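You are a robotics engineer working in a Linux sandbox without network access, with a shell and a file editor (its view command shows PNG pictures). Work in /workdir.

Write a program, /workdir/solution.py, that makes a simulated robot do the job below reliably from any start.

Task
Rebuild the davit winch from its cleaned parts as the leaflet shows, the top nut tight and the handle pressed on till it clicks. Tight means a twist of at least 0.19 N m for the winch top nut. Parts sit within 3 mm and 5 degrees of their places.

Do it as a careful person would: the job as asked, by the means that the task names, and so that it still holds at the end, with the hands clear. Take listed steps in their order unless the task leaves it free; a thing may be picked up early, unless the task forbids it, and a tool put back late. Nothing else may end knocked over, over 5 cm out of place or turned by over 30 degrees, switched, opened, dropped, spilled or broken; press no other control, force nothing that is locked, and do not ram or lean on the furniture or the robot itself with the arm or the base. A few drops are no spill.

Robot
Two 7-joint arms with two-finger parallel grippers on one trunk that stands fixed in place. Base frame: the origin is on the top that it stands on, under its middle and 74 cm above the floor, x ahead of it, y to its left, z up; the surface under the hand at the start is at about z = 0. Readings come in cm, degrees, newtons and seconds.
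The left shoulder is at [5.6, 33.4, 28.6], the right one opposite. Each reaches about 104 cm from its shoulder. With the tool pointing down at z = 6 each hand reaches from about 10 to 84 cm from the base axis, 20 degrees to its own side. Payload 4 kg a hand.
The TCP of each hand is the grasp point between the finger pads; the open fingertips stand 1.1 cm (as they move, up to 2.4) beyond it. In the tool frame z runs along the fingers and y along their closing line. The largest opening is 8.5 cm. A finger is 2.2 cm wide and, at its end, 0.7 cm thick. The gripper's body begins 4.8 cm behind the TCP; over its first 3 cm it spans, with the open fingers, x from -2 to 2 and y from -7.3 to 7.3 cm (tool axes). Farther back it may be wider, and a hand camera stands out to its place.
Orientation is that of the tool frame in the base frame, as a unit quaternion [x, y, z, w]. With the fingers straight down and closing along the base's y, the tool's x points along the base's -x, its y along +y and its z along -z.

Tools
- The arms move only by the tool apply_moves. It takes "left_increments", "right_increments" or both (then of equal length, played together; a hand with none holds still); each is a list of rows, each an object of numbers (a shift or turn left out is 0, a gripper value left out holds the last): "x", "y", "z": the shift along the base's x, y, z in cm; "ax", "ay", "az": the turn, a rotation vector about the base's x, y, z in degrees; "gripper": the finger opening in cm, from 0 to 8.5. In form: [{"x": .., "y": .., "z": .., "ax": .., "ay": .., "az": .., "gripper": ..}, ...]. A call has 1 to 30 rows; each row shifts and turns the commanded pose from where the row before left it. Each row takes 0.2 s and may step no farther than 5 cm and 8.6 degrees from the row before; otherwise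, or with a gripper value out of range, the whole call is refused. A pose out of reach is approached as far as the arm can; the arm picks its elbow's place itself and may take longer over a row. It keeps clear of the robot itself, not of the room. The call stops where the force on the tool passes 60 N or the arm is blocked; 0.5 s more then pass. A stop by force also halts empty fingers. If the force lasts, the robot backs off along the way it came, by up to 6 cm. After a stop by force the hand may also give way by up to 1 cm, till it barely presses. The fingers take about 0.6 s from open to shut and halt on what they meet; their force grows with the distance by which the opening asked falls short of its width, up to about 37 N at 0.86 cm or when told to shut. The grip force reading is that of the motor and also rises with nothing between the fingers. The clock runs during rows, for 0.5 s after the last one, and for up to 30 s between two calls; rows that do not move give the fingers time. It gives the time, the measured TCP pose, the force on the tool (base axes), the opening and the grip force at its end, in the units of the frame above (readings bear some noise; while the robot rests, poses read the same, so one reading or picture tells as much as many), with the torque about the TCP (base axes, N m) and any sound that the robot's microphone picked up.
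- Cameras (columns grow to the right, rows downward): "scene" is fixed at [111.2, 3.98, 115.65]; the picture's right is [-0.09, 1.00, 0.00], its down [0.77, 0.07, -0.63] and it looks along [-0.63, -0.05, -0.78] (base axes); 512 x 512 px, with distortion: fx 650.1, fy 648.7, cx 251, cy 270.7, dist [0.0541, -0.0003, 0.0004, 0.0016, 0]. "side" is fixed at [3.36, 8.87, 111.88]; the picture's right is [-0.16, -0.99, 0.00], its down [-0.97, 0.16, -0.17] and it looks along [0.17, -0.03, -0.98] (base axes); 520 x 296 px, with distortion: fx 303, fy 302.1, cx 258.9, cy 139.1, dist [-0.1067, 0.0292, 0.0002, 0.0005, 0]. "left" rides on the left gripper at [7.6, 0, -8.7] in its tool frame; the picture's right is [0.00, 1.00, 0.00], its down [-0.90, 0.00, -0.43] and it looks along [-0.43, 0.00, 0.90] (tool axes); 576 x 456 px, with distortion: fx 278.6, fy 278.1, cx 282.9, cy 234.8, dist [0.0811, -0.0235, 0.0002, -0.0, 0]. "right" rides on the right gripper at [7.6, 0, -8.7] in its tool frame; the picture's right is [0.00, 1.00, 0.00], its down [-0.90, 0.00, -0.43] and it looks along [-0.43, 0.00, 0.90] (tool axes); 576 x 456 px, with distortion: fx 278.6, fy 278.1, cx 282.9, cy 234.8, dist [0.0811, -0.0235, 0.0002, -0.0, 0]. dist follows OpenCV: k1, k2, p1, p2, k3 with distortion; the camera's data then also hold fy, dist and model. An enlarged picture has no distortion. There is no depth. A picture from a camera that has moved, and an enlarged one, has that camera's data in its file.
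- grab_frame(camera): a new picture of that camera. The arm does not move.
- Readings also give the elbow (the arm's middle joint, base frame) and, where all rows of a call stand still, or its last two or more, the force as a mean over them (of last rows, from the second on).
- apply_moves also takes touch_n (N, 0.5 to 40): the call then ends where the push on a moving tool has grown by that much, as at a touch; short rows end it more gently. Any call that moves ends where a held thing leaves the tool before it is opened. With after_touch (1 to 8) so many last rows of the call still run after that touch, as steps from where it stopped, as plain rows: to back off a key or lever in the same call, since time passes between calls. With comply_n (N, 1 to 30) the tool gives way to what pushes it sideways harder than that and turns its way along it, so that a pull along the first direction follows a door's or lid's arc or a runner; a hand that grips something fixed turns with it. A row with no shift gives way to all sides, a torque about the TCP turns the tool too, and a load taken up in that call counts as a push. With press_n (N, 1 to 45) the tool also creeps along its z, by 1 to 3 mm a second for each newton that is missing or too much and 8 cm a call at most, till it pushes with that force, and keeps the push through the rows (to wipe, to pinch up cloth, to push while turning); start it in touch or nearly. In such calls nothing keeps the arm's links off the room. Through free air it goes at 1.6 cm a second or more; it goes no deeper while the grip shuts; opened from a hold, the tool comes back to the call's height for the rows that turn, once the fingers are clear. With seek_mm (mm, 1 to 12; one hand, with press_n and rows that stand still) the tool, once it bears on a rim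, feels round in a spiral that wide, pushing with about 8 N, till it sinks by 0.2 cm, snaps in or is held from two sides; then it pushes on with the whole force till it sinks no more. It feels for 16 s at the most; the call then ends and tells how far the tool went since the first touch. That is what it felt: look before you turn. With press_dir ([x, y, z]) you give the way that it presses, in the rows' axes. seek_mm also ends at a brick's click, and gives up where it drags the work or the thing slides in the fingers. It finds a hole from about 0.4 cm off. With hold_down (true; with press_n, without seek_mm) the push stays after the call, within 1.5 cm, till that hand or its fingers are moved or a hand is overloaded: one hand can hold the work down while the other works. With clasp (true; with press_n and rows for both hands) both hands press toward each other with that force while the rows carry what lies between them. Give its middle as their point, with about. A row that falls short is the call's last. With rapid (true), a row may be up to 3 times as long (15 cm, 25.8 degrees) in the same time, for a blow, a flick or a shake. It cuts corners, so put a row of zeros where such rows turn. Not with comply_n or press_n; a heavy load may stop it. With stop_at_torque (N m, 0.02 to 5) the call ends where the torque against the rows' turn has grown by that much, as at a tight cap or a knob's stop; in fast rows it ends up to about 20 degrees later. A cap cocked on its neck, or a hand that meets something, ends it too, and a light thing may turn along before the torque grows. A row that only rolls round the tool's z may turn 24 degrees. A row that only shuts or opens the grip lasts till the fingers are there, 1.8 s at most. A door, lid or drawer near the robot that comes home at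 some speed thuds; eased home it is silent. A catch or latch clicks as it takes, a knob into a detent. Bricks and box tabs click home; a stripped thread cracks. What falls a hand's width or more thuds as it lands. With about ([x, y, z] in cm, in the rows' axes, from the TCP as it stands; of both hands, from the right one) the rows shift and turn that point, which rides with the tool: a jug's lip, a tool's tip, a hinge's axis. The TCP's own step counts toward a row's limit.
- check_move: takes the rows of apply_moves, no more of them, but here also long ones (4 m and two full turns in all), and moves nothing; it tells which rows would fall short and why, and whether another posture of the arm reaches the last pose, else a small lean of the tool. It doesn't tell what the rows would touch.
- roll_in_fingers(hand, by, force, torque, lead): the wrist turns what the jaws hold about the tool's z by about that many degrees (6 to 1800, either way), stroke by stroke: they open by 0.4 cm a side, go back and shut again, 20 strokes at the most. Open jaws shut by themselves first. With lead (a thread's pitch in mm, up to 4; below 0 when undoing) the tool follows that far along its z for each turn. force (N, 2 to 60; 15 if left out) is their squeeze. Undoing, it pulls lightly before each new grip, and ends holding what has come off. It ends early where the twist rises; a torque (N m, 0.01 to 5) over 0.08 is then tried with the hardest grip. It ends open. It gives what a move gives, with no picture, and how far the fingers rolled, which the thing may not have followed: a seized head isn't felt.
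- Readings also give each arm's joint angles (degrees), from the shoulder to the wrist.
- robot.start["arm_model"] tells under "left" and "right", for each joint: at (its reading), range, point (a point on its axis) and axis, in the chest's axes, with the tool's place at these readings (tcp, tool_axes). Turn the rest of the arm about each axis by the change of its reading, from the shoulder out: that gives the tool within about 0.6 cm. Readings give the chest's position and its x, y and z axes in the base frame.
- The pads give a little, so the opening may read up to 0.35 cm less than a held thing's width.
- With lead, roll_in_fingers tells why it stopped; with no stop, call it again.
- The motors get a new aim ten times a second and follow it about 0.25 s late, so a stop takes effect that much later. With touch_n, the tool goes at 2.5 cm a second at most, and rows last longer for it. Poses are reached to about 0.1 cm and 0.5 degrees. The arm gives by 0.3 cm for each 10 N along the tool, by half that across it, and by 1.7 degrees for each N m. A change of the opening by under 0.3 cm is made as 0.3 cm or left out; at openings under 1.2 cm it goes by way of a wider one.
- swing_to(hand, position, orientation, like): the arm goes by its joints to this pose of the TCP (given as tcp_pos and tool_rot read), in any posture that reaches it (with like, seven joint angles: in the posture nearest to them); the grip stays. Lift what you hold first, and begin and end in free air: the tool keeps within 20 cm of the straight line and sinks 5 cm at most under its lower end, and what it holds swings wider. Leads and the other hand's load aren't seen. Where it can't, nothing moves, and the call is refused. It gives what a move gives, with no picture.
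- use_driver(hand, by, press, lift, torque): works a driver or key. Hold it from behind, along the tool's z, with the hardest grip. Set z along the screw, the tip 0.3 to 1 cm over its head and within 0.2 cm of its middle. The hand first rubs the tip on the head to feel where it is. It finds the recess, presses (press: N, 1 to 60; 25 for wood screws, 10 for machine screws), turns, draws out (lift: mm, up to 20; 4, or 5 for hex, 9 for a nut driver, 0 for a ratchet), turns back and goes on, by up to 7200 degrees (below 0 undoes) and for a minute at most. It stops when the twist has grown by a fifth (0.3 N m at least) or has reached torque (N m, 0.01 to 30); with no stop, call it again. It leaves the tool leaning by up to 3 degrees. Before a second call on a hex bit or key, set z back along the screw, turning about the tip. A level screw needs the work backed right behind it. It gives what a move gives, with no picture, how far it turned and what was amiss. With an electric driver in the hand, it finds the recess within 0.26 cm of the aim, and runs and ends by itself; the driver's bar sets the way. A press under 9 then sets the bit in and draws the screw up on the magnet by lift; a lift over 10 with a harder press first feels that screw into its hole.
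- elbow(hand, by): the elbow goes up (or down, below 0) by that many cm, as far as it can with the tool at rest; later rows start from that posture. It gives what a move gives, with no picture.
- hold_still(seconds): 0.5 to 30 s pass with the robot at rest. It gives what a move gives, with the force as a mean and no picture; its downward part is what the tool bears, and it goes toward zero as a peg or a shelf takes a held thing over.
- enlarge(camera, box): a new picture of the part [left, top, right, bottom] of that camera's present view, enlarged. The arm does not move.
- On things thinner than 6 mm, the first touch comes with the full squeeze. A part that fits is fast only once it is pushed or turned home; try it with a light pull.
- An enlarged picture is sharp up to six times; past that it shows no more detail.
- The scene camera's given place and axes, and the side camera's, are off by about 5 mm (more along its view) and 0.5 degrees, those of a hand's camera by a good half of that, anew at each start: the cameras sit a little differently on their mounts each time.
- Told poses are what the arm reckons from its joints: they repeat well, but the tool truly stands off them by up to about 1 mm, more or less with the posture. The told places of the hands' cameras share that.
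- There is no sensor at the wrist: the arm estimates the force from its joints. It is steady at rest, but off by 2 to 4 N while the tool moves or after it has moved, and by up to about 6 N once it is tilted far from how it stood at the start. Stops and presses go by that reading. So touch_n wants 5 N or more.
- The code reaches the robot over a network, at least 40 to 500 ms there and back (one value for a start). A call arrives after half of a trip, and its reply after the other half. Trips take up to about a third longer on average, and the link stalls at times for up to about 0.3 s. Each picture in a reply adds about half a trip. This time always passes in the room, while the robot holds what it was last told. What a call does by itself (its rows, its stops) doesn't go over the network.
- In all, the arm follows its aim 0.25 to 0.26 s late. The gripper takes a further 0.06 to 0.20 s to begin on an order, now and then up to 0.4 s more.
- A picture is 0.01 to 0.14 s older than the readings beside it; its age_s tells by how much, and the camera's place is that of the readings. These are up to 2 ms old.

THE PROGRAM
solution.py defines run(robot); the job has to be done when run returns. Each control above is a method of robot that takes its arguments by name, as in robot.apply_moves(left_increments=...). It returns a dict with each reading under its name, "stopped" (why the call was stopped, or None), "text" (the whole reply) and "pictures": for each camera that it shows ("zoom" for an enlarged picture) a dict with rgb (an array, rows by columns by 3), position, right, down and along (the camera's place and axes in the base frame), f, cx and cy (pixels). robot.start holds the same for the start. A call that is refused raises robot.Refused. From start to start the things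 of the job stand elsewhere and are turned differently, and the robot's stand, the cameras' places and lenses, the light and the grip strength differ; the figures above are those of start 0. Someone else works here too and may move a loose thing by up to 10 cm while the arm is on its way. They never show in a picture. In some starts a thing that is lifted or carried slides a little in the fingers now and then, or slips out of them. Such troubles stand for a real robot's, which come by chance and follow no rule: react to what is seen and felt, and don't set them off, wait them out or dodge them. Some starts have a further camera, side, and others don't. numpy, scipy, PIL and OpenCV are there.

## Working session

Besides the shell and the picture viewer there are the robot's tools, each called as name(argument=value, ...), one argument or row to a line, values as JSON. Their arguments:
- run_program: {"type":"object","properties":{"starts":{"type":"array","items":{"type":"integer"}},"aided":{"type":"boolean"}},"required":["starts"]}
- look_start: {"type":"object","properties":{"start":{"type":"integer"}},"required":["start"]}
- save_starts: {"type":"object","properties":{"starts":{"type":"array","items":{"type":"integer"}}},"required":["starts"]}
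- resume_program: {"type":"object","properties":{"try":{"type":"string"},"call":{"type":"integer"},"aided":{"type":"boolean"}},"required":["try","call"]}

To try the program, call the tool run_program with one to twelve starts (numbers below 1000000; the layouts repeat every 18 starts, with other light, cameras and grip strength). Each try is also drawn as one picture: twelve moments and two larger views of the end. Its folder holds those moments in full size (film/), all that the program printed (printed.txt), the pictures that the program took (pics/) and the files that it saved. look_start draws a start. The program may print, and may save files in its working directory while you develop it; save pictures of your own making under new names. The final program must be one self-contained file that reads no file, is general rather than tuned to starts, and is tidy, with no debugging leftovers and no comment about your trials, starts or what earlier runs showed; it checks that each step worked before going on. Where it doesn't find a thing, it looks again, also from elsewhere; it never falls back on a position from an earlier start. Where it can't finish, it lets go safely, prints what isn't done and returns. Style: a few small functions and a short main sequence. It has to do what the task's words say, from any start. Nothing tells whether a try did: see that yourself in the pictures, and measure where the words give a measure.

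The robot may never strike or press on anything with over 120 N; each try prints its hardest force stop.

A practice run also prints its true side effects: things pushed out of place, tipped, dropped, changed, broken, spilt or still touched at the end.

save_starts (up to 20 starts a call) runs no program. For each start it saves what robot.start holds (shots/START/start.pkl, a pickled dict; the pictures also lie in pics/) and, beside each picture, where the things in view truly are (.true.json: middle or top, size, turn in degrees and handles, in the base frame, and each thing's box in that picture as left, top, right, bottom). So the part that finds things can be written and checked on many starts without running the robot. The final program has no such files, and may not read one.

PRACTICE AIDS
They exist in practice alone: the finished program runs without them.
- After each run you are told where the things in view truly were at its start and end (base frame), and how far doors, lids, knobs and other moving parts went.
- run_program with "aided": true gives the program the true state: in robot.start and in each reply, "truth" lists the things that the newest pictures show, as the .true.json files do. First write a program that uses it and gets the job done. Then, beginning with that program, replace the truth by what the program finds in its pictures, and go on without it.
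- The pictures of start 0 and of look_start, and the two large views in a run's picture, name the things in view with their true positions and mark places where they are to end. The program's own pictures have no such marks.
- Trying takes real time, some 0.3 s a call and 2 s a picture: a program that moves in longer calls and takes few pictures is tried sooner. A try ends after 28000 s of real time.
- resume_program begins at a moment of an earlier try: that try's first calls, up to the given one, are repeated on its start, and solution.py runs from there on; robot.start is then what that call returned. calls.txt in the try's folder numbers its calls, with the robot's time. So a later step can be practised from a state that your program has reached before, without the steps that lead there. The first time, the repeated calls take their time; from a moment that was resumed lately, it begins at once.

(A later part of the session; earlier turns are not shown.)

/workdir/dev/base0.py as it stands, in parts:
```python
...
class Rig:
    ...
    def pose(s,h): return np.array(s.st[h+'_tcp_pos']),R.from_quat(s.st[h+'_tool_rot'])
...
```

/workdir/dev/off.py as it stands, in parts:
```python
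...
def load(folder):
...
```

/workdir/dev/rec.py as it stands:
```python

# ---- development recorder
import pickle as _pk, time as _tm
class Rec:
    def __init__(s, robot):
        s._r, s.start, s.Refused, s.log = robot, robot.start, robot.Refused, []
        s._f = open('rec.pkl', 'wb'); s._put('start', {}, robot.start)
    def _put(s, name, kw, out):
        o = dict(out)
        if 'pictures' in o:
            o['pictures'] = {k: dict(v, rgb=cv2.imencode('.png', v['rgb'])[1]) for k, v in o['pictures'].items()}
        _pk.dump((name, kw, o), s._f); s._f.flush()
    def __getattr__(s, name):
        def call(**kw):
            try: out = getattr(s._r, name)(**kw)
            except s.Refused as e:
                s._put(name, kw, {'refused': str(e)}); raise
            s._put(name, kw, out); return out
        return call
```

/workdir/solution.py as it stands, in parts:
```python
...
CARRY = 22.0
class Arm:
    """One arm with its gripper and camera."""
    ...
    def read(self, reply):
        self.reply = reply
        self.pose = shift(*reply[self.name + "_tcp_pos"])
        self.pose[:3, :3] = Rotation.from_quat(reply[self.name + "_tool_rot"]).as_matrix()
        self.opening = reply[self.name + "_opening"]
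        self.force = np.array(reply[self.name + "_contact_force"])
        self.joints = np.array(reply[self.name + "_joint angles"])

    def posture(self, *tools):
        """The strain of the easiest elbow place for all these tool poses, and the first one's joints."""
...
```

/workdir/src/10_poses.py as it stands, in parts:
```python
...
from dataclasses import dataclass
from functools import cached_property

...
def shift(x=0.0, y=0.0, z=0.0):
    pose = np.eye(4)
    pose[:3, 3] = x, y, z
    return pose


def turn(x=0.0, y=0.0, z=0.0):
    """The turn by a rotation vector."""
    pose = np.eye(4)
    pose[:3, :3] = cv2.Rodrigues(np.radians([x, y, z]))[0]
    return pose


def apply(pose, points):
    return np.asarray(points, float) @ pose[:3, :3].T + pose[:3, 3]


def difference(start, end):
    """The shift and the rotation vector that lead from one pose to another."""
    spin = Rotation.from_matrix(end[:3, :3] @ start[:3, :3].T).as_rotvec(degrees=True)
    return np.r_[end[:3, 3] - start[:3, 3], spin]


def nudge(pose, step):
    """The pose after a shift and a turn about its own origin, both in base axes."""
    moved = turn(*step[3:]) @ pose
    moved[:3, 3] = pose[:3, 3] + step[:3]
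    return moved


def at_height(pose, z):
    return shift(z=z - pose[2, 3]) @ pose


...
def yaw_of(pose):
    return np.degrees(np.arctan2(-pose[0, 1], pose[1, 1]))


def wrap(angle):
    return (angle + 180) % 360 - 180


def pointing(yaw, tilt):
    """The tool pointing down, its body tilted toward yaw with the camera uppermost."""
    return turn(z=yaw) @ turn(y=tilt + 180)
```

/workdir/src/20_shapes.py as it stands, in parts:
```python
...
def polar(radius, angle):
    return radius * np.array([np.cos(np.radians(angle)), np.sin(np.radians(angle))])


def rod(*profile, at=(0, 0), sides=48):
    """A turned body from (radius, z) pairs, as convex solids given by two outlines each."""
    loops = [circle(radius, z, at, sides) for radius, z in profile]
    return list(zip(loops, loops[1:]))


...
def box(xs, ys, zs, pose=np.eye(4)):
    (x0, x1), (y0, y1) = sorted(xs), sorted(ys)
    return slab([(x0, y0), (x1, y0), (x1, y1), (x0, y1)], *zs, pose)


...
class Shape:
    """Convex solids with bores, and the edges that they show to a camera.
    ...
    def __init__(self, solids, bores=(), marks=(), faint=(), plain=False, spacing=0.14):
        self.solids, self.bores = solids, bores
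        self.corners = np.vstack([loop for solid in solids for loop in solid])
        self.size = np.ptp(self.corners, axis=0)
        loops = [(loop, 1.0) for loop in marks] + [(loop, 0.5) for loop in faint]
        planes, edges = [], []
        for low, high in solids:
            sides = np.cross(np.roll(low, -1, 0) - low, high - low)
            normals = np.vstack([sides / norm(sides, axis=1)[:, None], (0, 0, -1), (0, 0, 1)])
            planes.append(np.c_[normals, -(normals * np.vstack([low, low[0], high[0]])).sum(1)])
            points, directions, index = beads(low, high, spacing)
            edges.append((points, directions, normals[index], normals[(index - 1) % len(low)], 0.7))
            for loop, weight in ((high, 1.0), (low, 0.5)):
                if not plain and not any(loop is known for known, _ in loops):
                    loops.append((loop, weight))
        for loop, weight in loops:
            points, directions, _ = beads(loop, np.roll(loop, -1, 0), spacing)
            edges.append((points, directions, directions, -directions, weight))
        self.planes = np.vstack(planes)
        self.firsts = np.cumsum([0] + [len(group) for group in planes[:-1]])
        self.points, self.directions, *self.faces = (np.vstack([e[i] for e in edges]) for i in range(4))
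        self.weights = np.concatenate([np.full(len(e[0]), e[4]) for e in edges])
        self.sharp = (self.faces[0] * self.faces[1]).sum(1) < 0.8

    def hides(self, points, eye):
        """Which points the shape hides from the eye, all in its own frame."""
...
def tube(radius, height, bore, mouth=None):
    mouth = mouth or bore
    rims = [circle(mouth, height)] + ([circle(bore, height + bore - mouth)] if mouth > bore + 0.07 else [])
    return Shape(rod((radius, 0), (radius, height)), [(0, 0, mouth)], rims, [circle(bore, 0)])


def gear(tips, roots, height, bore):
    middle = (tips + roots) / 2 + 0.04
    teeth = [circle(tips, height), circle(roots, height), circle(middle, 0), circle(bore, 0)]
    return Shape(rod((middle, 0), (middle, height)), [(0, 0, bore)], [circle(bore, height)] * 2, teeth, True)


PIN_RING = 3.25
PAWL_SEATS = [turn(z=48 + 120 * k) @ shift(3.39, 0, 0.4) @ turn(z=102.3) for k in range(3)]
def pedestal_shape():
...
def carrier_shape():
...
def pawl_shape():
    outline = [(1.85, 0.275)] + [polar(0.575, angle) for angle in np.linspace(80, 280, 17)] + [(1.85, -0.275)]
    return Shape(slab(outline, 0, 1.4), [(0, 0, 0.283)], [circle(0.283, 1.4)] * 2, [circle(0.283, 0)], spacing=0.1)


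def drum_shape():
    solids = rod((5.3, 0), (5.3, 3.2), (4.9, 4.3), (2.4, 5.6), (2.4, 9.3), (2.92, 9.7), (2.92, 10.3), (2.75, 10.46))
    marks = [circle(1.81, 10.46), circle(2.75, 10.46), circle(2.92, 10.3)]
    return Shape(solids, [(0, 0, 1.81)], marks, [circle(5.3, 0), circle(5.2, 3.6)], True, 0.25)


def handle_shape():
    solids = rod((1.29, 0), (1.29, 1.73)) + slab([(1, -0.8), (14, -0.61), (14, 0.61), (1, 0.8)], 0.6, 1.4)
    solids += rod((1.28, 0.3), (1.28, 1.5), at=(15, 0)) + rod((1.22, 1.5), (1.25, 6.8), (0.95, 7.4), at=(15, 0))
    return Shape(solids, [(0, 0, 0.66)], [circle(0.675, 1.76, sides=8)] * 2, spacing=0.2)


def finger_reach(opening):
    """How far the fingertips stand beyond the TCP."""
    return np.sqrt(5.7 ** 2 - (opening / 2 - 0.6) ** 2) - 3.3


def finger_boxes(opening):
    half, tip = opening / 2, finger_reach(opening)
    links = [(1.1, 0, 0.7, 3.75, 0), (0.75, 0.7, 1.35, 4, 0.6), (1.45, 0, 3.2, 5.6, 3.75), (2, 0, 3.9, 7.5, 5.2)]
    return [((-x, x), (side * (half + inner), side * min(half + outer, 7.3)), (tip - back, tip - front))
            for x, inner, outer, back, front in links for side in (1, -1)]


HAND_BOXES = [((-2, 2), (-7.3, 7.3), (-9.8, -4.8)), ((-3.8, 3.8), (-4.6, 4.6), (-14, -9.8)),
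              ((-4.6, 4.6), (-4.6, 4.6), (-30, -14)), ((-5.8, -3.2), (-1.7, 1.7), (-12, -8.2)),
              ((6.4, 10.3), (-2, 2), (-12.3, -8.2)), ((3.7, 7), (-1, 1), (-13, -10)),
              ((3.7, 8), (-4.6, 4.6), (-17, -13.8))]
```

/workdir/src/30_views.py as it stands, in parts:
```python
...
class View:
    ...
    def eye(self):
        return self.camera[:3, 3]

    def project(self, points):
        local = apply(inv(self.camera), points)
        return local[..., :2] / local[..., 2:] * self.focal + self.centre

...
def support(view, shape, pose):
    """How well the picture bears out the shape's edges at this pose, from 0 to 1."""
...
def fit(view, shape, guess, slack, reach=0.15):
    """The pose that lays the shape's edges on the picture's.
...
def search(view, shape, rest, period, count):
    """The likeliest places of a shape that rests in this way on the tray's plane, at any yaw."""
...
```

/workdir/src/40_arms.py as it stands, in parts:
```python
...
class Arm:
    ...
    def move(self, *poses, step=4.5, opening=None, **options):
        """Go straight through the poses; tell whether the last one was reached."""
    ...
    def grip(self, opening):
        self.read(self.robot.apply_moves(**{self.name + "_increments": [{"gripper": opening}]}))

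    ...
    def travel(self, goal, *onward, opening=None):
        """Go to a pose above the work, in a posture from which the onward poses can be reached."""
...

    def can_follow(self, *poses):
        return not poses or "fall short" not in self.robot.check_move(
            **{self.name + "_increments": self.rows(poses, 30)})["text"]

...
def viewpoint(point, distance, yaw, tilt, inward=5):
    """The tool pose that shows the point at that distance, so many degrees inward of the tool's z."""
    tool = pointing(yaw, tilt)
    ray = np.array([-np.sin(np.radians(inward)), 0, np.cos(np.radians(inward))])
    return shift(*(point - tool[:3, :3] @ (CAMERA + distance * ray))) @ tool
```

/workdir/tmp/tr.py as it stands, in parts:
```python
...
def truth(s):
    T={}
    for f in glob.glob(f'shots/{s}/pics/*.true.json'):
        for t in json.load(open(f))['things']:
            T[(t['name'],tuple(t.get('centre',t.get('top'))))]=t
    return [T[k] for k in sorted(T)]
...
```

View /workdir/tmp/a.png

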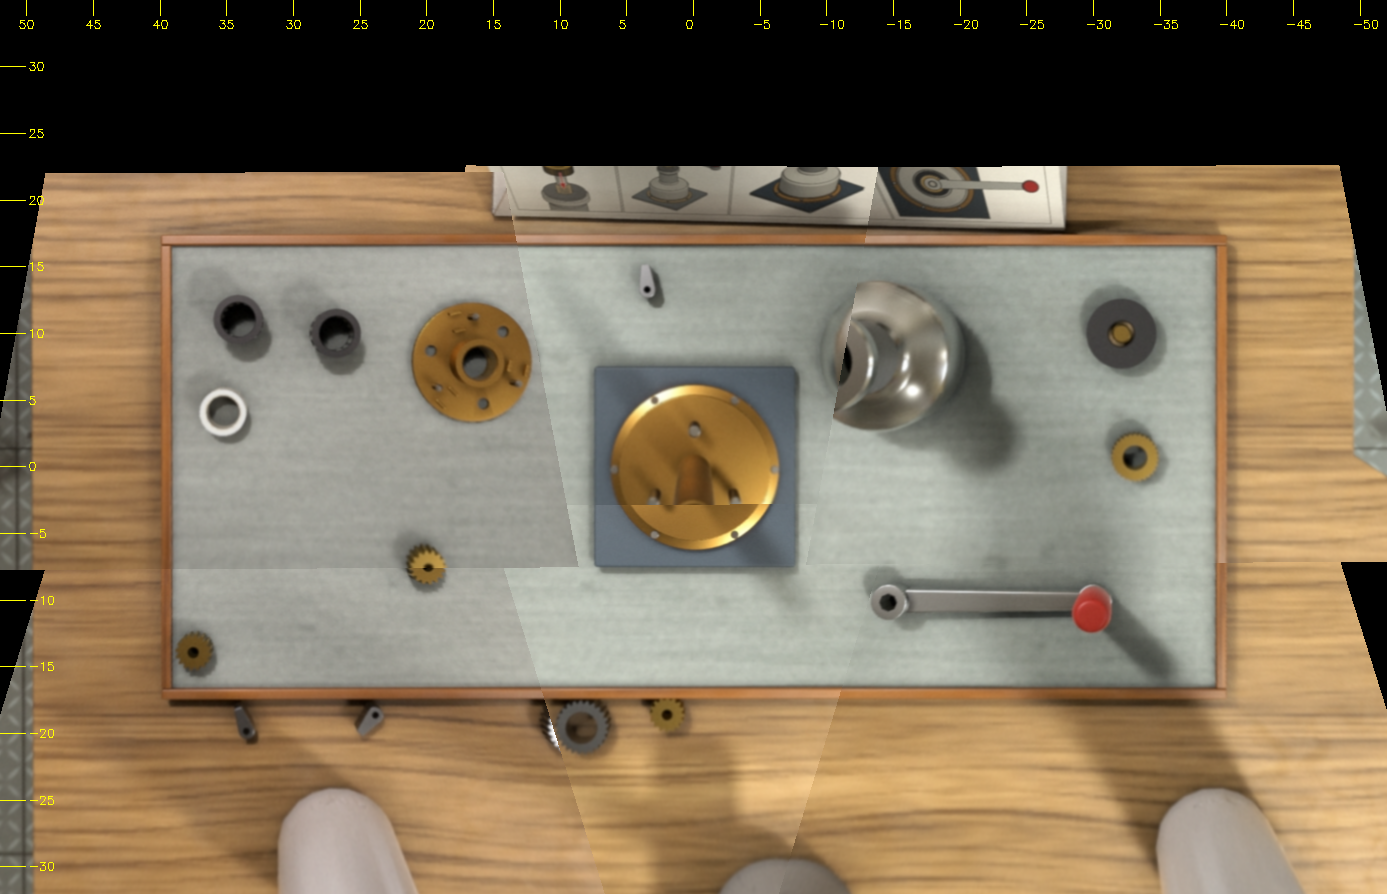

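```bash
cd /workdir
cat > dev/build.sh <<'EOF'
#!/bin/bash
cd /workdir
if [ $# -eq 0 ]; then cat src/*.py | grep -v '# DEV$' > solution.py; else cat src/*.py "$@" > solution.py; fi
python3 -m py_compile solution.py
EOF
cat > src/25_kinds.py <<'EOF'
# ---------------------------------------------------------------- parts

@dataclass(eq=False)
class Kind:
    """A sort of part.

    It is gripped across its width, with the lowest point of the pads at the grip point, at one of
    the yaws and tilts. It looks the same after a turn by its period, and may also lie in other ways.
    """
    name: str
    shape: Shape
    width: float = 0.0
    grip: tuple = (0, 0, 0.25)
    tilts: tuple = (0, 38, 45, 52, 60)
    yaws: tuple = tuple(range(0, 360, 15))
    period: int = 15
    lying: tuple = (turn(x=90),)


PEDESTAL = Kind("pedestal", pedestal_shape(), period=360, lying=())
LARGE_GEAR = Kind("large gear", gear(1.97, 1.78, 1.4, 1.23), 3.9)
SMALL_GEAR = Kind("small gear", gear(1.27, 1.08, 1.4, 0.43), 2.5)
CARRIER = Kind("carrier", carrier_shape(), 3.52, (0, 0, 0.65), period=120, lying=())
PAWL = Kind("pawl", pawl_shape(), 2.43, (0.64, 0, 0.25), yaws=(90, 270), period=360, lying=(turn(x=90) @ turn(z=-9.4),))
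BEARING = Kind("bearing", tube(1.76, 2.6, 1.235, 1.29), 3.52, (0, 0, 0.8))
SPACER = Kind("spacer", tube(1.685, 1.6, 1.235, 1.336), 3.37, (0, 0, 0.3))
DRUM = Kind("drum", drum_shape(), 5.84, (0, 0, 8.8), (0,), lying=())
PLATE = Kind("top plate", tube(2.6, 0.4, 0.94, 1.04), 5.2, (0, 0, -0.1), (0,), lying=())
NUT = Kind("top nut", tube(1.72, 1.2, 0.93), 3.44, (0, 0, 0.3), (0,))
HANDLE = Kind("handle", handle_shape(), 2.58, (0, 0, 0.2), (0,), (0, 180), 360, (turn(x=90), turn(x=-90)))
TRAY_TOP, TRAY_SIZE = 1.2, np.array([17.4, 40.0])

# The leaflet's steps: the part, its seat on the pedestal, and the top of the pin or shaft that it goes over.
STEPS = [(LARGE_GEAR, shift(z=1.97), 15.8),
         *[(SMALL_GEAR, shift(*polar(PIN_RING, 120 * k), 1.97), 4.27) for k in range(3)],
         (CARRIER, shift(z=3.37), 15.8),
         *[(PAWL, shift(z=3.37) @ seat, 4.97) for seat in PAWL_SEATS],
         (BEARING, shift(z=5.22), 15.8), (SPACER, shift(z=7.82), 15.8), (BEARING, shift(z=9.42), 15.8),
         (DRUM, shift(z=1.97), 15.8), (PLATE, shift(z=12.48), 15.8), (NUT, shift(z=12.88), 15.8),
         (HANDLE, shift(z=14.3) @ turn(z=-90), 15.8)]


@dataclass(eq=False)
class Part:
    kind: Kind
    pose: np.ndarray
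    seated: bool = False

    @property
    def middle(self):
        return apply(self.pose, self.kind.shape.middle)


EOF
python3 - <<'EOF'
s = open('/workdir/src/20_shapes.py').read()
s = s.replace('''        self.size = np.ptp(self.corners, axis=0)
''', '''        self.size = np.ptp(self.corners, axis=0)
        self.middle = self.corners.min(0) + self.size / 2
''')
s = s.replace('''        self.sharp = (self.faces[0] * self.faces[1]).sum(1) < 0.8
''', '''        self.sharp = (self.faces[0] * self.faces[1]).sum(1) < 0.8
        self.cloud = self.points[np.unique(np.round(self.points / 0.3), axis=0, return_index=True)[1]]
''')
open('/workdir/src/20_shapes.py', 'w').write(s)
EOF
cat > src/50_plan.py <<'EOF'
# ---------------------------------------------------------------- planning

PLAY = 0.9


def grasp_of(kind, yaw, tilt):
    """The tool's pose in the frame of the part that it holds."""
    tool = pointing(yaw, tilt)
    corner = (-1.1 * np.sign(tilt), 0, finger_reach(kind.width))
    return shift(*(kind.grip - tool[:3, :3] @ corner)) @ tool


def crowding(bench, tool, width, cloud):
    """How near the hand comes to other things while its fingers close on that width; infinite if it hits them."""
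    spans = np.sort([*finger_boxes(width), *finger_boxes(width + PLAY), *HAND_BOXES], axis=2)
    fingers = np.arange(len(spans)) < len(spans) - len(HAND_BOXES)
    corners = apply(tool, [corner for span in spans for corner in product(*span)])
    heights = (corners[:, 2] - bench.floor(corners)).reshape(-1, 8).min(1)
    near = apply(inv(tool), cloud)
    near = near[((near > spans[..., 0].min(0) - 2) & (near < spans[..., 1].max(0) + 2)).all(1), None]
    outside = np.maximum(spans[..., 0] - near, near - spans[..., 1]).clip(0)
    gaps = np.minimum(np.sqrt((outside ** 2).sum(2).min(0, initial=99)), heights + 0.1)
    tight, close = gaps[fingers].min(), gaps[~fingers].min()
    if tight < 0.1 or close < 0.4:
        return np.inf
    return 4 * max(0, 1 - tight / 0.6) ** 2 + 3 * max(0, 1 - close / 2) ** 2


def plan(bench, part, targets, grasps=None):
    """The arm, grasp and target with which the part is moved most easily, or None."""
    kind, cloud, known = part.kind, bench.cloud(part), {}

    def effort(arm, pose, grasp):
        tool = pose @ grasp
        key = arm, *tool.round(2).ravel()
        if key not in known:
            known[key] = arm.posture(tool, at_height(tool, max(CARRY, tool[2, 3] + 8)))[0]
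            if known[key] < np.inf:
                beside = abs(apply(inv(grasp), kind.shape.cloud)[:, 1]) > kind.width / 2 + 0.25
                known[key] += crowding(bench, tool, kind.width, np.vstack([cloud, apply(pose, kind.shape.cloud[beside])]))
        return known[key]

    grasps = grasps or [grasp_of(kind, yaw, tilt) for yaw in kind.yaws for tilt in kind.tilts]
    picks = [(effort(arm, part.pose, grasp) + grasp[2, 2] + 0.5 * (arm is not bench.arm), arm, grasp)
             for arm in bench.arms for grasp in grasps]
    least, best = np.inf, None
    for cost, arm, grasp in sorted(picks, key=lambda pick: pick[0]):
        if cost >= least:
            break
        for target in targets:
            total = cost + effort(arm, target, grasp) + abs(wrap(yaw_of(target) - yaw_of(part.pose))) / 360
            if total < least:
                least, best = total, (arm, grasp, target)
    bench.cost = least  # DEV
    return best


EOF
sed -i 's/^from functools import cached_property/from functools import cached_property\nfrom itertools import product/' src/10_poses.py
cat > src/45_bench.py <<'EOF'
# ---------------------------------------------------------------- the bench

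TRAY_RIM = Shape([solid for side in (1, -1) for solid in box((16.6 * side, 17.4 * side), (-40, 40), (0, 0.6))
                  + box((-17.4, 17.4), (39.15 * side, 40 * side), (0, 0.6))], spacing=0.3)
LEAFLET = Shape([solid for z in range(0, 30, 2) for solid in box((0, 0.3), (-21, 21), (z, z + 2), turn(y=27))], spacing=1)
POST = Shape(rod(*[(1, z) for z in range(0, 41, 4)], sides=24), spacing=1.5).points


class Bench:
    """The arms, and all that is known of the things on the table."""

    def __init__(self, robot):
        self.robot, self.arms = robot, [Arm(robot, "left"), Arm(robot, "right")]
        self.arm, self.pedestal, self.parts = None, None, []
        self.fixtures = [POST * (7, 7, 1)] + [POST * (5.5, 5.5, 1) + (*arm.shoulder[:2], 0) for arm in self.arms]

    def floor(self, points):
        """The height of the tray or the table under these points."""
        return TRAY_TOP * (abs(apply(inv(self.pedestal.pose), points)[..., :2]) < TRAY_SIZE).all(-1)

    def cloud(self, without):
        """Points on everything but that part."""
        return np.vstack([apply(part.pose, part.kind.shape.cloud) for part in self.parts if part is not without]
                         + self.fixtures)

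    def use(self, arm):
        """Move the other arm out of this one's way."""
        if arm is not self.arm:
            self.arms[arm is self.arms[0]].park()
            self.arm = arm


EOF
cat > dev/truth.py <<'EOF'

# ---- development: parts from the true state
KINDS = {'large winch gear': LARGE_GEAR, 'small winch gear': SMALL_GEAR, 'gear carrier': CARRIER, 'winch pawl': PAWL, 'roller bearing': BEARING,
         'bearing spacer': SPACER, 'winch drum': DRUM, 'winch top plate': PLATE, 'winch top nut': NUT, 'winch handle': HANDLE, 'winch pedestal': PEDESTAL}
def part_of(t):
    k = KINDS[t['name']]
    yaw = 0 if k.period == 15 else t['yaw'] + (90 if k in (CARRIER, PEDESTAL) else 0)
    return Part(k, shift(*t['centre']) @ turn(z=yaw) @ shift(*-k.shape.middle))
def fill(bench, truth):
    bench.parts = [part_of(t) for t in truth if t['name'] in KINDS]
    ped = [p for p in bench.parts if p.kind is PEDESTAL]
    if not ped:
        c = [p for p in bench.parts if p.kind is PLATE][0].pose[:2, 3] + (-10, 32)
        ped = [Part(PEDESTAL, shift(*c, 1.2))]; bench.parts += ped
    bench.pedestal = ped[0]; bench.pedestal.seated = True
    ly = ([t['centre'][1] for t in truth if 'leaflet' in t['name']] + [-3])[0]
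    bench.fixtures += [apply(bench.pedestal.pose, TRAY_RIM.cloud), apply(shift(bench.pedestal.pose[0, 3] + 18, ly, 0), LEAFLET.cloud)]
def targets_of(bench, kind, seat):
    return [bench.pedestal.pose @ seat @ turn(z=a) for a in range(0, 360, kind.period)]
EOF
cat > tmp/t4.py <<'EOF'
exec(open('/workdir/dev/off.py').read()); exec(open('/workdir/dev/truth.py').read())
sys.path.insert(0, '/workdir/tmp'); from tr import truth
for s in map(int, sys.argv[1:]):
    robot = types.SimpleNamespace(start=pickle.load(open(f'/workdir/shots/{s}/start.pkl', 'rb')))
    b = Bench(robot); fill(b, truth(s)); out = []; t = time.time()
    for kind, seat, top in STEPS:
        opts = [p for p in b.parts if p.kind is kind and not p.seated]
        res = []
        for p in opts: res.append((plan(b, p, targets_of(b, kind, seat)), b.cost, p))
        r, cost, p = min(res, key=lambda x: x[1])
        if r is None: out.append(f'{kind.name[:7]} NONE@{p.pose[0,3]:.0f},{p.pose[1,3]:.0f}'); tg = b.pedestal.pose @ seat
        else:
            arm, g, tg = r; b.arm = arm
            out.append(f'{kind.name[:7]} {arm.name[0]} t{np.degrees(np.arccos(-g[2,2])):.0f} {yaw_of(p.pose@g):.0f}>{yaw_of(tg@g):.0f} c{cost:.1f}')
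        p.pose, p.seated = tg, True
    print(s, round(time.time() - t), '|'.join(out))
EOF
python3 tmp/t4.py 3 9 16
```

```text
3 9 large g r t60 165>120 c3.5|small g r t45 -30>-0 c2.6|small g r t52 -135>120 c0.8|small g l t52 15>-120 c1.5|carrier l t60 72>60 c0.4|pawl l t45 -97>60 c1.7|pawl r t38 -75>-180 c1.9|pawl NONE@17,22|bearing r t45 -60>-60 c-0.7|spacer r t45 -75>-60 c0.6|bearing r t38 -90>-90 c-0.8|drum r t0 -60>-60 c-0.9|top pla NONE@46,-31|top nut r t0 150>150 c-0.0|handle l t0 90>90 c0.8
9 7 large g r t60 180>120 c4.4|small g l t45 -15>0 c2.8|small g r t52 -135>120 c2.0|small g l t45 -0>-120 c2.5|carrier r t52 -168>-60 c1.5|pawl l t38 -110>60 c2.5|pawl NONE@17,25|pawl NONE@24,44|bearing l t45 75>60 c-0.4|spacer l t45 75>45 c0.9|bearing l t0 90>90 c-0.8|drum l t0 75>75 c-0.9|top pla NONE@46,-26|top nut l t0 150>150 c-0.2|handle l t0 90>90 c0.3
16 7 large g r t60 165>120 c3.5|small g r t45 -135>-0 c2.9|small g r t52 -30>120 c1.0|small g l t52 90>-120 c3.0|carrier l t60 72>60 c0.4|pawl l t38 -6>60 c1.4|pawl NONE@17,27|pawl NONE@44,-7|bearing l t45 60>60 c-0.5|spacer l t45 75>60 c0.8|bearing l t0 180>180 c-0.8|drum l t0 60>60 c-0.9|top pla NONE@46,-31|top nut r t0 150>150 c0.5|handle l t0 90>90 c0.8
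```

```bash
cd /workdir && python3 - <<'EOF'
s = open('/workdir/src/40_arms.py').read()
s = s.replace('''    def can_follow(self''', '''    def park(self):
        spot = shift(36, 58 * self.side, 34) @ pointing(150 * self.side, 0)
        if norm(difference(self.aim, spot)) > 3:
            self.travel(spot)

    def can_follow(self''')
open('/workdir/src/40_arms.py', 'w').write(s)
EOF
cat > dev/t_phys.py <<'EOF'
def log(*a):
    with open('log.txt', 'a') as f: print(*[np.round(x, 2) if isinstance(x, (np.ndarray, float)) else x for x in a], file=f)
np.set_printoptions(precision=2, suppress=True, linewidth=170)
PTS = np.array([(6,0,1),(-6,0,1),(0,6,1),(0,-6,1),(0,0,15)])
def calib(bench, arm):
    bench.use(arm); views = []; c = bench.pedestal.pose[:3, 3] + (0, 0, 5)
    for yaw, tilt in ((90, 30), (180, 0), (270, 0)):
        arm.travel(viewpoint(c, 29, yaw * arm.side, tilt, 22)); views.append(arm.look(c, 21))
    poses = []
    for v in views:
        pose = fit(v, PEDESTAL.shape, search(v, PEDESTAL.shape, np.eye(4), 90, 1)[0][1], [1,1,1,2,2,3], 0.3)
        poses.append(max((pose @ turn(z=90*k) for k in range(4)), key=lambda p: support(v, PEDESTAL.shape, p)))
    pixels = [v.project(apply(p, PTS)) for v, p in zip(views, poses)]
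    def misses(x):
        arm.mount = nudge(np.eye(4), x[:6])
        bench.pedestal.pose = shift(x[6], x[7], TRAY_TOP) @ turn(z=x[8])
        return np.r_[np.ravel([v.project(apply(bench.pedestal.pose, PTS)) - px for v, px in zip(views, pixels)]), x[:6]]
    x = least_squares(misses, np.r_[np.zeros(6), poses[0][:2,3], yaw_of(poses[0])]).x; misses(x); log('calib', x)
def state(arm):
    r = arm.reply
    return f"t{r['t']:.0f} stop={r['stopped']} z{arm.pose[2,3]:.2f} F{np.round(arm.force,1)} op{arm.opening:.2f} {r['text'].split('sound')[-1][:60] if 'sound' in r['text'] else ''}"
def true_of(view_reply, part):
    ts = [t for t in view_reply.get('truth', []) if KINDS.get(t['name']) is part.kind]
    return min(ts, key=lambda t: norm(np.subtract(t['centre'], part.middle))) if ts else None
def look(bench, arm, point, width):
    v = arm.look(point, width); v.reply = bench.robot.last; return v
def pick(bench, arm, part, grasp):
    kind = part.kind
    for k in range(3):
        tool = part.pose @ grasp
        arm.travel(shift(z=5 + (2 if kind is DRUM else 0)) @ tool, tool, opening=kind.width + PLAY)
        v = look(bench, arm, part.middle, max(kind.shape.size) + 5)
        t = true_of(v.reply, part)
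        if t is None or norm(np.subtract(t['centre'], part.middle)) < 0.4: break
        part.pose = part_of(t).pose; log('moved', t['centre'])
    new = fit(v, kind.shape, part.pose, [1, 1, .05, .3, .3, 0.01 if kind.period == 15 else 10], 0.25)
    log('pick', kind.name, difference(part.pose, new), support(v, kind.shape, new))
    part.pose = new; tool = part.pose @ grasp
    arm.move(shift(z=2.5) @ tool); arm.move(tool, step=0.6, touch_n=8); log('  down', state(arm))
    arm.grip(0); log('  grip', state(arm), arm.reply[arm.name + '_grasp_force'])
    held = inv(arm.pose) @ part.pose
    arm.move(shift(z=3) @ tool, step=1.5); log('  lift', state(arm))
    return held
def place(bench, arm, part, held, target, top, sink=0.15):
    kind = part.kind
    hover = at_height(target, top + TRAY_TOP + 1.2)
    arm.move(at_height(arm.aim, max(CARRY, (hover @ inv(held))[2, 3])))
    arm.travel(hover @ inv(held), target @ inv(held))
    v = look(bench, arm, (arm.pose @ held)[:3, 3] + (0, 0, kind.shape.size[2] / 2), 13)
    guess = arm.pose @ held
    part.pose = fit(v, kind.shape, guess, [.3, .3, .1, 3, 3, 0.01 if kind.period == 15 else 5], 0.2)
    v.screens.append((kind.shape, part.pose))
    ped = fit(v, PEDESTAL.shape, bench.pedestal.pose, [.2, .2, .02, .02, .02, .3], 0.15)
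    t = true_of(v.reply, part); v.screens.pop()
    log('  hover', difference(guess, part.pose), support(v, kind.shape, part.pose), 'truth', t and np.subtract(t['centre'], part.middle), t and t['tilt'], 'ped', difference(bench.pedestal.pose, ped))
    held = inv(arm.pose) @ part.pose
    target = ped @ inv(bench.pedestal.pose) @ target
    tool = target @ inv(held)
    arm.move(at_height(target, top + TRAY_TOP + 0.5) @ inv(held))
    arm.move(shift(z=-sink) @ tool, step=0.5, touch_n=10); log('  seat', state(arm), 'above', arm.pose[2, 3] - tool[2, 3])
    part.pose, part.seated = target, True
    return tool
def release(bench, arm, part):
    arm.grip(part.kind.width + PLAY); log('  open', state(arm))
    arm.move(at_height(arm.aim, max(CARRY, arm.aim[2, 3] + 5))); log('  up', state(arm))
    v = look(bench, arm, part.middle, 13); t = true_of(v.reply, part)
    log('  result', t and (np.subtract(t['centre'], part.middle), t['tilt'], t['yaw'], t['foot_top_z']), support(v, part.kind.shape, part.pose))
def run(robot):
    robot = Rec(robot); bench = Bench(robot); fill(bench, robot.start['truth'])
    for arm in bench.arms[::-1]: calib(bench, arm)
    for kind, seat, top in STEPS[:-2]:
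        fall = shift(z=0.4 if kind is PLATE else 0)
        res = [(plan(bench, p, targets_of(bench, kind, fall @ seat)), bench.cost, p) for p in bench.parts if p.kind is kind and not p.seated]
        r, cost, part = min(res, key=lambda x: x[1])
        if r is None: log('no plan', kind.name); continue
        arm, grasp, target = r
        log('plan', kind.name, arm.name, np.degrees(np.arccos(-grasp[2,2])), yaw_of(part.pose @ grasp), yaw_of(target @ grasp), 'call', robot.n)
        bench.use(arm)
        held = pick(bench, arm, part, grasp)
        place(bench, arm, part, held, target, top, 0 if kind is PLATE else 0.15)
        part.pose = inv(fall) @ part.pose
        release(bench, arm, part)
EOF
python3 - <<'EOF'
s = open('/workdir/dev/rec.py').read()
s = s.replace("s._f = open('rec.pkl', 'wb')", "s.n = -1; s._f = open('rec.pkl', 'wb')").replace("        o = dict(out)\n", "        o = dict(out); s.last = out; s.n += 1\n")
open('/workdir/dev/rec.py', 'w').write(s)
EOF
dev/build.sh dev/rec.py dev/truth.py dev/t_phys.py
```

```text
(no output)
```

run_program(
  starts=[3,13],
  aided=true,
)

```text
start 3: the program crashed; ended at 135 s after 63 calls; force stops 0; side effects: winch gear2 is still touched; picture: runs/010_start3/film.png
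truly, at the start (base frame, cm): large winch gear middle [25.6, 15.4, 1.9], turned -90.0 degrees; small winch gear middle [21.1, 26.9, 1.9], turned -164.0 degrees; small winch gear middle [30.9, 38.2, 1.9], turned -150.0 degrees; small winch gear middle [20.9, 36.2, 1.9], turned 44.0 degrees; gear carrier middle [44.1, 17.9, 2.2], turned -78.0 degrees; winch pawl middle [47.5, 4.8, 1.9], turned 15.0 degrees; winch pawl middle [17.0, 21.4, 0.7], turned -118.0 degrees; winch pawl middle [30.6, 34.6, 1.9], turned -7.0 degrees; roller bearing middle [42.1, 31.4, 2.5], turned 16.0 degrees; bearing spacer middle [48.8, 37.7, 2.0], turned 168.0 degrees; roller bearing middle [42.8, 38.1, 2.5], turned -67.0 degrees; winch drum middle [43.1, -17.6, 6.4], turned -90.0 degrees; winch top plate middle [45.6, -30.6, 2.3], turned -90.0 degrees; winch top nut middle [37.1, -30.6, 1.8], turned -90.0 degrees; winch handle middle [25.6, -21.1, 4.9], turned -90.0 degrees; winch pedestal middle [35.6, 1.4, 9.1], turned -90.0 degrees
truly, at the end (base frame, cm): large winch gear middle [35.6, 1.4, 3.9], turned -106.0 degrees; small winch gear middle [38.8, 1.4, 3.9], turned -165.0 degrees; small winch gear middle [29.7, 36.7, 21.1], turned -154.0 degrees; small winch gear middle [20.9, 36.2, 1.9], turned 44.0 degrees; gear carrier middle [44.1, 17.9, 2.2], turned -78.0 degrees; winch pawl middle [47.5, 4.8, 1.9], turned 15.0 degrees; winch pawl middle [17.0, 21.4, 0.7], turned -118.0 degrees; winch pawl middle [30.6, 34.6, 1.9], turned -7.0 degrees; roller bearing middle [42.1, 31.4, 2.5], turned 16.0 degrees; bearing spacer middle [48.8, 37.7, 2.0], turned 168.0 degrees; roller bearing middle [42.8, 38.1, 2.5], turned -67.0 degrees; winch drum middle [43.1, -17.6, 6.4], turned -90.0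 degrees; winch top plate middle [45.6, -30.6, 2.3], turned -90.0 degrees; winch top nut middle [37.1, -30.6, 1.8], turned -90.0 degrees; winch handle middle [25.6, -21.1, 4.9], turned -90.0 degrees; winch pedestal middle [35.6, 1.4, 9.1], turned -90.0 degrees
truly, parts that move: watermaker pressure knob turns from 0 (shut) to 180 (open) degrees: 0 at the start, 0 to 0 on the way, 0 at the end
Traceback (most recent call last):
  File "solution.py", line 810, in run
    place(bench, arm, part, held, target, top, 0 if kind is PLATE else 0.15)
    ~~~~~^^^^^^^^^^^^^^^^^^^^^^^^^^^^^^^^^^^^^^^^^^^^^^^^^^^^^^^^^^^^^^^^^^^
  File "solution.py", line 778, in place
    arm.travel(hover @ inv(held), target @ inv(held))
    ~~~~~~~~~~^^^^^^^^^^^^^^^^^^^^^^^^^^^^^^^^^^^^^^^
  File "solution.py", line 564, in travel
    raise Trouble("the arm cannot swing there") from None
<run_path>.Trouble: the arm cannot swing there

start 13: the program ran to its end; ended at 366 s after 207 calls; force stops 0; side effects: none; picture: runs/010_start13/film.png
truly, at the start (base frame, cm): large winch gear middle [10.6, 6.7, 0.7], turned 122.0 degrees; small winch gear middle [27.3, 32.3, 1.9], turned 115.0 degrees; small winch gear middle [10.9, 23.1, 0.7], turned -80.0 degrees; small winch gear middle [16.0, 29.9, 1.9], turned 129.0 degrees; gear carrier middle [40.5, 17.1, 2.2], turned -87.0 degrees; winch pawl middle [28.7, 11.2, 1.9], turned -20.0 degrees; winch pawl middle [20.2, 34.7, 1.9], turned 10.0 degrees; winch pawl middle [15.8, 19.5, 1.9], turned -145.0 degrees; roller bearing middle [35.0, 28.5, 2.5], turned 153.0 degrees; bearing spacer middle [35.0, 32.5, 2.0], turned 8.0 degrees; roller bearing middle [42.0, 33.8, 2.5], turned 1.0 degrees; winch drum middle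 [38.1, -22.6, 6.4], turned -90.0 degrees; winch top plate middle [40.6, -35.6, 2.3], turned -90.0 degrees; winch top nut middle [30.6, -30.5, 1.8], turned 75.0 degrees; winch handle middle [20.6, -26.1, 4.9], turned -90.0 degrees; winch pedestal middle [30.6, -3.6, 9.1], turned -90.0 degrees
truly, at the end (base frame, cm): large winch gear middle [10.6, 6.7, 0.7], turned 122.0 degrees; small winch gear middle [32.8, -5.6, 4.4], turned 95.0 degrees; small winch gear middle [29.0, -6.5, 3.9], turned 154.0 degrees; small winch gear middle [29.0, -0.8, 3.9], turned -96.0 degrees; gear carrier middle [30.6, -3.6, 6.4], turned -89.0 degrees; winch pawl middle [32.3, -0.8, 6.5], turned 151.0 degrees; winch pawl middle [15.8, 19.5, 1.9], turned -145.0 degrees; roller bearing middle [30.6, -3.6, 8.7], turned 153.0 degrees; bearing spacer middle [30.6, -3.6, 10.8], turned 22.0 degrees; roller bearing middle [30.6, -3.6, 12.9], turned -1.0 degrees; winch drum middle [30.6, -3.7, 8.9], turned -90.0 degrees; winch top plate middle [30.6, -3.6, 14.4], turned -91.0 degrees; winch top nut middle [30.6, -30.5, 1.8], turned 75.0 degrees; winch handle middle [20.6, -26.1, 4.9], turned -90.0 degrees; winch pedestal middle [30.6, -3.6, 9.1], turned -90.0 degrees; winch work board middle [30.6, -3.6, 1.4], turned -90.0 degrees
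```

```bash
cd /workdir; cat runs/010_start13/log.txt | cut -c1-190; echo; tail -12 runs/010_start3/log.txt | cut -c1-190; tail -5 runs/010_start3/calls.txt | cut -c1-400
```

```text
calib [ 0.19 -0.18 -0.27  0.13 -0.42  0.27 30.6  -3.56 -0.19]
calib [ 0.08  0.04 -0.11  0.01  0.2   0.11 30.61 -3.63  0.13]
no plan large gear
plan small gear left 38.0 15.0 0.13 call 14
pick small gear [-0.    0.   -0.    0.06  0.1  -0.  ] 0.47
  down t56 stop=None z4.08 F[2.  0.  1.7] op3.37 
  grip t57 stop=None z4.09 F[2.5 0.  1.6] op2.40  42.7
  lift t58 stop=None z7.15 F[ 0.1 -1.2 -1. ] op2.40 
  hover [ 0.05  0.02  0.02  0.36 -0.31  0.  ] 0.41 truth [-0.    0.01  0.02] 0 ped [-0.    0.    0.02  0.01 -0.    0.02]
  seat t66 stop=stopped in row 4 (left hand): the force on the tool changed by as much as was asked; the commanded pose now lies on the row's line, as far along as the tool got z8.36 F[ 0.4 
  open t67 stop=None z8.36 F[ 0.5 -0.2  1.9] op3.40 
  up t69 stop=None z22.10 F[0.4 0.2 0.2] op3.40 
  result (array([-1.05, -1.88,  0.51]), 90, 93.0, [2.9, 6.0]) 0.2
plan small gear right 45.0 -15.0 120.13 call 31
pick small gear [ 0.02  0.    0.02 -0.    0.01  0.  ] 0.44
  down t92 stop=None z3.85 F[-1.9 -0.5  5.3] op3.37 
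  grip t93 stop=None z3.87 F[-1.6 -0.7  6.3] op2.45  42.9
  lift t94 stop=None z6.88 F[-0.4 -0.9  2.5] op2.45 
  hover [ 0.09 -0.01  0.05 -0.14 -0.47  0.  ] 0.42 truth [0.   0.02 0.  ] 0 ped [-0.    0.04 -0.01  0.01 -0.02 -0.28]
  seat t117 stop=None z5.81 F[ 0.4 -3.7  7.4] op2.45  above 0.04
  open t118 stop=None z5.81 F[ 1.  -3.3  2.1] op3.43 
  up t120 stop=None z22.02 F[ 2.2 -1.7 -0.3] op3.43 
  result (array([ 0.01, -0.03,  0.04]), 0, -96.0, [3.2, 4.6]) 0.32
plan small gear left 45.0 -0.0 -134.87 call 56
pick small gear [ 0.03 -0.01  0.01 -0.01 -0.04 -0.  ] 0.43
  down t136 stop=None z2.72 F[ 0.8 -0.6  2.2] op3.40 
  grip t138 stop=None z2.74 F[ 0.9 -0.4  2.5] op2.40  43.0
  lift t139 stop=None z5.71 F[ 1.3 -0.9 -0.9] op2.40 
  hover [ 0.04  0.05  0.01  0.15 -0.29  0.  ] 0.39 truth [ 0.02 -0.01  0.02] 1 ped [-0.02  0.02  0.01 -0.01 -0.02  0.05]
  seat t155 stop=stopped in row 4 (left hand): the force on the tool changed by as much as was asked; the commanded pose now lies on the row's line, as far along as the tool got z7.96 F[-0.4
  open t156 stop=None z7.97 F[-0.4 -1.2  0.2] op3.40 
  up t158 stop=None z22.00 F[ 0.9 -0.7 -1.5] op3.40 
  result (array([ 0.03, -0.07,  0.02]), 0, 154.0, [3.2, 4.6]) 0.33
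plan carrier left 60.0 63.0 60.13 call 74
pick carrier [ 0.03 -0.02 -0.04  0.19 -0.11 -0.04] 0.73
  down t171 stop=None z3.98 F[2.2 0.7 0.3] op4.40 
  grip t172 stop=None z3.98 F[2.9 0.8 0.5] op3.49  42.3
  lift t173 stop=None z6.98 F[ 2.1  0.7 -5.1] op3.49 
  hover [ 0.04  0.01 -0.05  0.05 -0.03  0.23] 0.76 truth [-0.01  0.07  0.03] 0 ped [0. 0. 0. 0. 0. 0.]
  seat t185 stop=stopped in row 27 (left hand): the force on the tool changed by as much as was asked; the commanded pose now lies on the row's line, as far along as the tool got z8.31 F[ 1.
  open t186 stop=None z8.32 F[ 1.5  0.7 -1.1] op4.44 
  up t187 stop=None z22.10 F[ 1.7 -2.1 -1.3] op4.44 
  result (array([-0.01,  0.03,  0.91]), 3, -90.0, [5.2, 7.7]) 0.28
plan pawl left 38.0 -110.0 60.43 call 91
pick pawl [-0.01 -0.03  0.    0.01 -0.04  0.79] 0.85
  down t201 stop=None z3.98 F[ 0.3 -0.2  3.1] op3.37 
  grip t202 stop=None z4.00 F[ 0.5 -0.4  3.7] op2.45  42.2
  lift t204 stop=None z7.04 F[-0.4 -0.9 -1.3] op2.45 
  hover [-0.03  0.05  0.11  0.01 -0.4  -0.36] 0.71 truth [ 0.04 -0.02 -0.22] 1 ped [ 0.01  0.01  0.01 -0.01 -0.02  0.04]
  seat t217 stop=stopped in row 4 (left hand): the force on the tool changed by as much as was asked; the commanded pose now lies on the row's line, as far along as the tool got z8.62 F[1.4 
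  open t218 stop=None z8.62 F[1.5 1.1 0.9] op3.32 
  up t220 stop=None z22.10 F[ 0.3 -0.2 -1.3] op3.32 
  result (array([-0.02,  0.07,  0.82]), 3, 151.0, [5.7, 7.2]) 0.51
no plan pawl
plan pawl right 45.0 -80.0 -59.57 call 109
pick pawl [ 0.04  0.    0.   -0.   -0.11 -0.81] 0.73
  down t237 stop=None z3.72 F[-1.2  1.2  7.6] op3.43 
  grip t238 stop=None z3.81 F[-2.1  0.3  7.6] op2.45  42.9
  lift t240 stop=None z6.74 F[-1.7  0.7  4.7] op2.45 
  hover [ 0.    0.01  0.06 -1.45  0.35  1.18] 0.77 truth [-0.02  0.01 -0.05] 0 ped [-0.01  0.04 -0.   -0.01  0.01 -0.31]
  seat t247 stop=stopped in row 4 (right hand): the force on the tool changed by as much as was asked; the commanded pose now lies on the row's line, as far along as the tool got z8.66 F[-3.
  open t248 stop=None z8.65 F[-3.2 -1.1  5.4] op3.32 
  up t250 stop=None z21.98 F[-0.7 -0.7  5.6] op3.32 
  result (array([ 0.01, -0.01,  1.03]), 3, 31.0, [6.0, 7.5]) 0.38
plan bearing right 45.0 -60.0 -59.87 call 127
pick bearing [ 0.    0.01  0.01 -0.06  0.03  0.  ] 0.85
  down t258 stop=None z4.41 F[-2.6  0.5  5.6] op4.44 
  grip t261 stop=None z4.44 F[-3.  -0.1  7.8] op3.52  43.0
  lift t262 stop=None z7.36 F[-0.4  1.2  3.3] op3.52 
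  hover [ 0.    0.05 -0.04  0.5   0.35  0.  ] 0.69 truth [0.03 0.01 0.05] 0 ped [-0.02  0.02  0.01 -0.    0.   -0.22]
  seat t273 stop=stopped in row 23 (right hand): the force on the tool changed by as much as was asked; the commanded pose now lies on the row's line, as far along as the tool got z10.62 F[-
  open t274 stop=None z10.62 F[-2.3  1.3  5.7] op4.40 
  up t276 stop=None z22.10 F[-0.5  0.7  7.1] op4.40 
  result (array([0.02, 0.  , 0.97]), 2, 153.0, [7.3, 10.1]) 0.34
plan spacer right 45.0 -75.0 -59.87 call 143
pick spacer [ 0.01 -0.01 -0.    0.19  0.12  0.  ] 0.93
  down t283 stop=None z3.87 F[-0.6  0.8  5.6] op4.40 
  grip t285 stop=None z3.93 F[-1.2  3.3  5.8] op3.32  42.3
  lift t286 stop=None z6.88 F[-1.4  0.5  4.7] op3.32 
  hover [-0.02  0.07  0.02  0.4   0.27 -0.  ] 0.82 truth [-0.   -0.06 -0.01] 0 ped [-0.02  0.03  0.01 -0.    0.   -0.23]
  seat t296 stop=stopped in row 18 (right hand): the force on the tool changed by as much as was asked; the commanded pose now lies on the row's line, as far along as the tool got z12.69 F[-
  open t297 stop=None z12.70 F[-0.9  2.2  5.3] op4.32 
  up t299 stop=None z22.08 F[-2.   0.8  3.1] op4.32 
  result (array([ 0.01, -0.01,  0.97]), 2, 22.0, [9.9, 11.7]) 0.33
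plan bearing right 38.0 -75.0 -74.87 call 159
pick bearing [ 0.02  0.    0.01 -0.05  0.1   0.  ] 0.91
  down t306 stop=None z4.46 F[-1.1  2.1  5.8] op4.32 
  grip t307 stop=None z4.46 F[-1.1  1.6  5.5] op3.40  42.5
  lift t309 stop=None z7.52 F[-2.2 -0.3  3.8] op3.40 
  hover [ 0.04  0.06 -0.01  0.02 -0.1   0.  ] 0.69 truth [-0.03  0.01 -0.03] 0 ped [-0.01  0.02  0.01 -0.01  0.   -0.29]
  seat t318 stop=stopped in row 15 (right hand): the force on the tool changed by as much as was asked; the commanded pose now lies on the row's line, as far along as the tool got z14.89 F[-
  open t319 stop=None z14.89 F[-2.9 -0.2  6.1] op4.40 
  up t320 stop=None z21.97 F[-1.6 -0.1  5. ] op4.40 
  result (array([0.  , 0.01, 0.97]), 2, 0.0, [11.5, 14.3]) 0.36
plan drum right 0.0 -120.0 -119.87 call 175
pick drum [ 0.01  0.04 -0.    0.03 -0.14  0.  ] 0.65
  down t327 stop=None z11.82 F[-1.1  0.3  3.9] op6.80 
  grip t329 stop=None z11.85 F[-2.6 -0.4  2.9] op5.71  42.3
  lift t330 stop=None z14.85 F[ 0.2 -0.3 -0.9] op5.71 
  hover [ 0.04 -0.12  0.04 -0.2  -0.08  0.  ] 0.62 truth [ 0.    0.05 -0.02] 1 ped [0. 0. 0. 0. 0. 0.]
  seat t341 stop=stopped in row 29 (right hand): the force on the tool changed by as much as was asked; the commanded pose now lies on the row's line, as far along as the tool got z14.39 F[-
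  open t342 stop=None z14.41 F[0.  0.3 4.3] op6.77 
  up t344 stop=None z22.02 F[-1.2 -0.1  1. ] op6.77 
  result (array([-0.01, -0.07,  0.5 ]), 2, -90.0, [3.5, 14.4]) 0.2
plan top plate right 0.0 120.0 120.13 call 191
pick top plate [-0.01 -0.    0.   -0.08 -0.09 -0.  ] 0.79
  down t352 stop=None z4.06 F[ 0.3 -1.3  3.7] op6.15 
  grip t354 stop=None z4.06 F[ 0.  -1.1  3.9] op5.20  42.8
  lift t355 stop=None z7.10 F[-2.  -0.4  2.5] op5.20 
  hover [ 0.05 -0.07 -0.02  0.14 -0.2  -0.  ] 0.74 truth [-0.04 -0.04  0.09] 0 ped [ 0.02  0.02  0.    0.   -0.   -0.22]
  seat t363 stop=None z16.21 F[-0.4  1.8  9. ] op5.20  above 0.15
  open t364 stop=None z16.20 F[ 0.7 -0.3  4.1] op6.15 
  up t365 stop=None z22.09 F[0.4 0.1 0.9] op6.15 
  result (array([-0.03,  0.01,  0.52]), 2, -91.0, [14.1, 14.7]) 0.25

  grip t86 stop=None z3.93 F[ 0.6 -0.1  2.8] op2.40  39.1
  lift t88 stop=None z6.99 F[-0.4 -0.3  1.3] op2.40 
  hover [-0.09  0.18  0.04 -0.63  1.47  0.  ] 0.45 truth [0.05 0.04 0.01] 2 ped [-0.03  0.06  0.03 -0.02  0.01  0.04]
  seat t96 stop=None z5.92 F[0.4 0.9 6.3] op2.35  above 0.02
  open t97 stop=None z5.91 F[ 0.5 -0.2  2.7] op3.40 
  up t99 stop=None z21.96 F[0.  0.3 1.7] op3.40 
  result (array([0.01, 0.02, 0.  ]), 0, -165.0, [3.2, 4.6]) 0.35
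plan small gear right 52.0 -135.0 119.96 call 47
pick small gear [-0.03 -0.02 -0.   -0.04 -0.03 -0.  ] 0.44
  down t124 stop=None z3.76 F[ 0.7 -0.4  0.4] op3.45 
  grip t126 stop=None z3.81 F[ 0.9 -0.5  0.6] op2.35  38.9
  lift t127 stop=None z6.84 F[ 1.4 -0.2  0.2] op2.35 
58 127.1 s apply_moves
59 128.7 s apply_moves
60 131.8 s apply_moves
61 132.9 s apply_moves
62 134.2 s apply_moves
```

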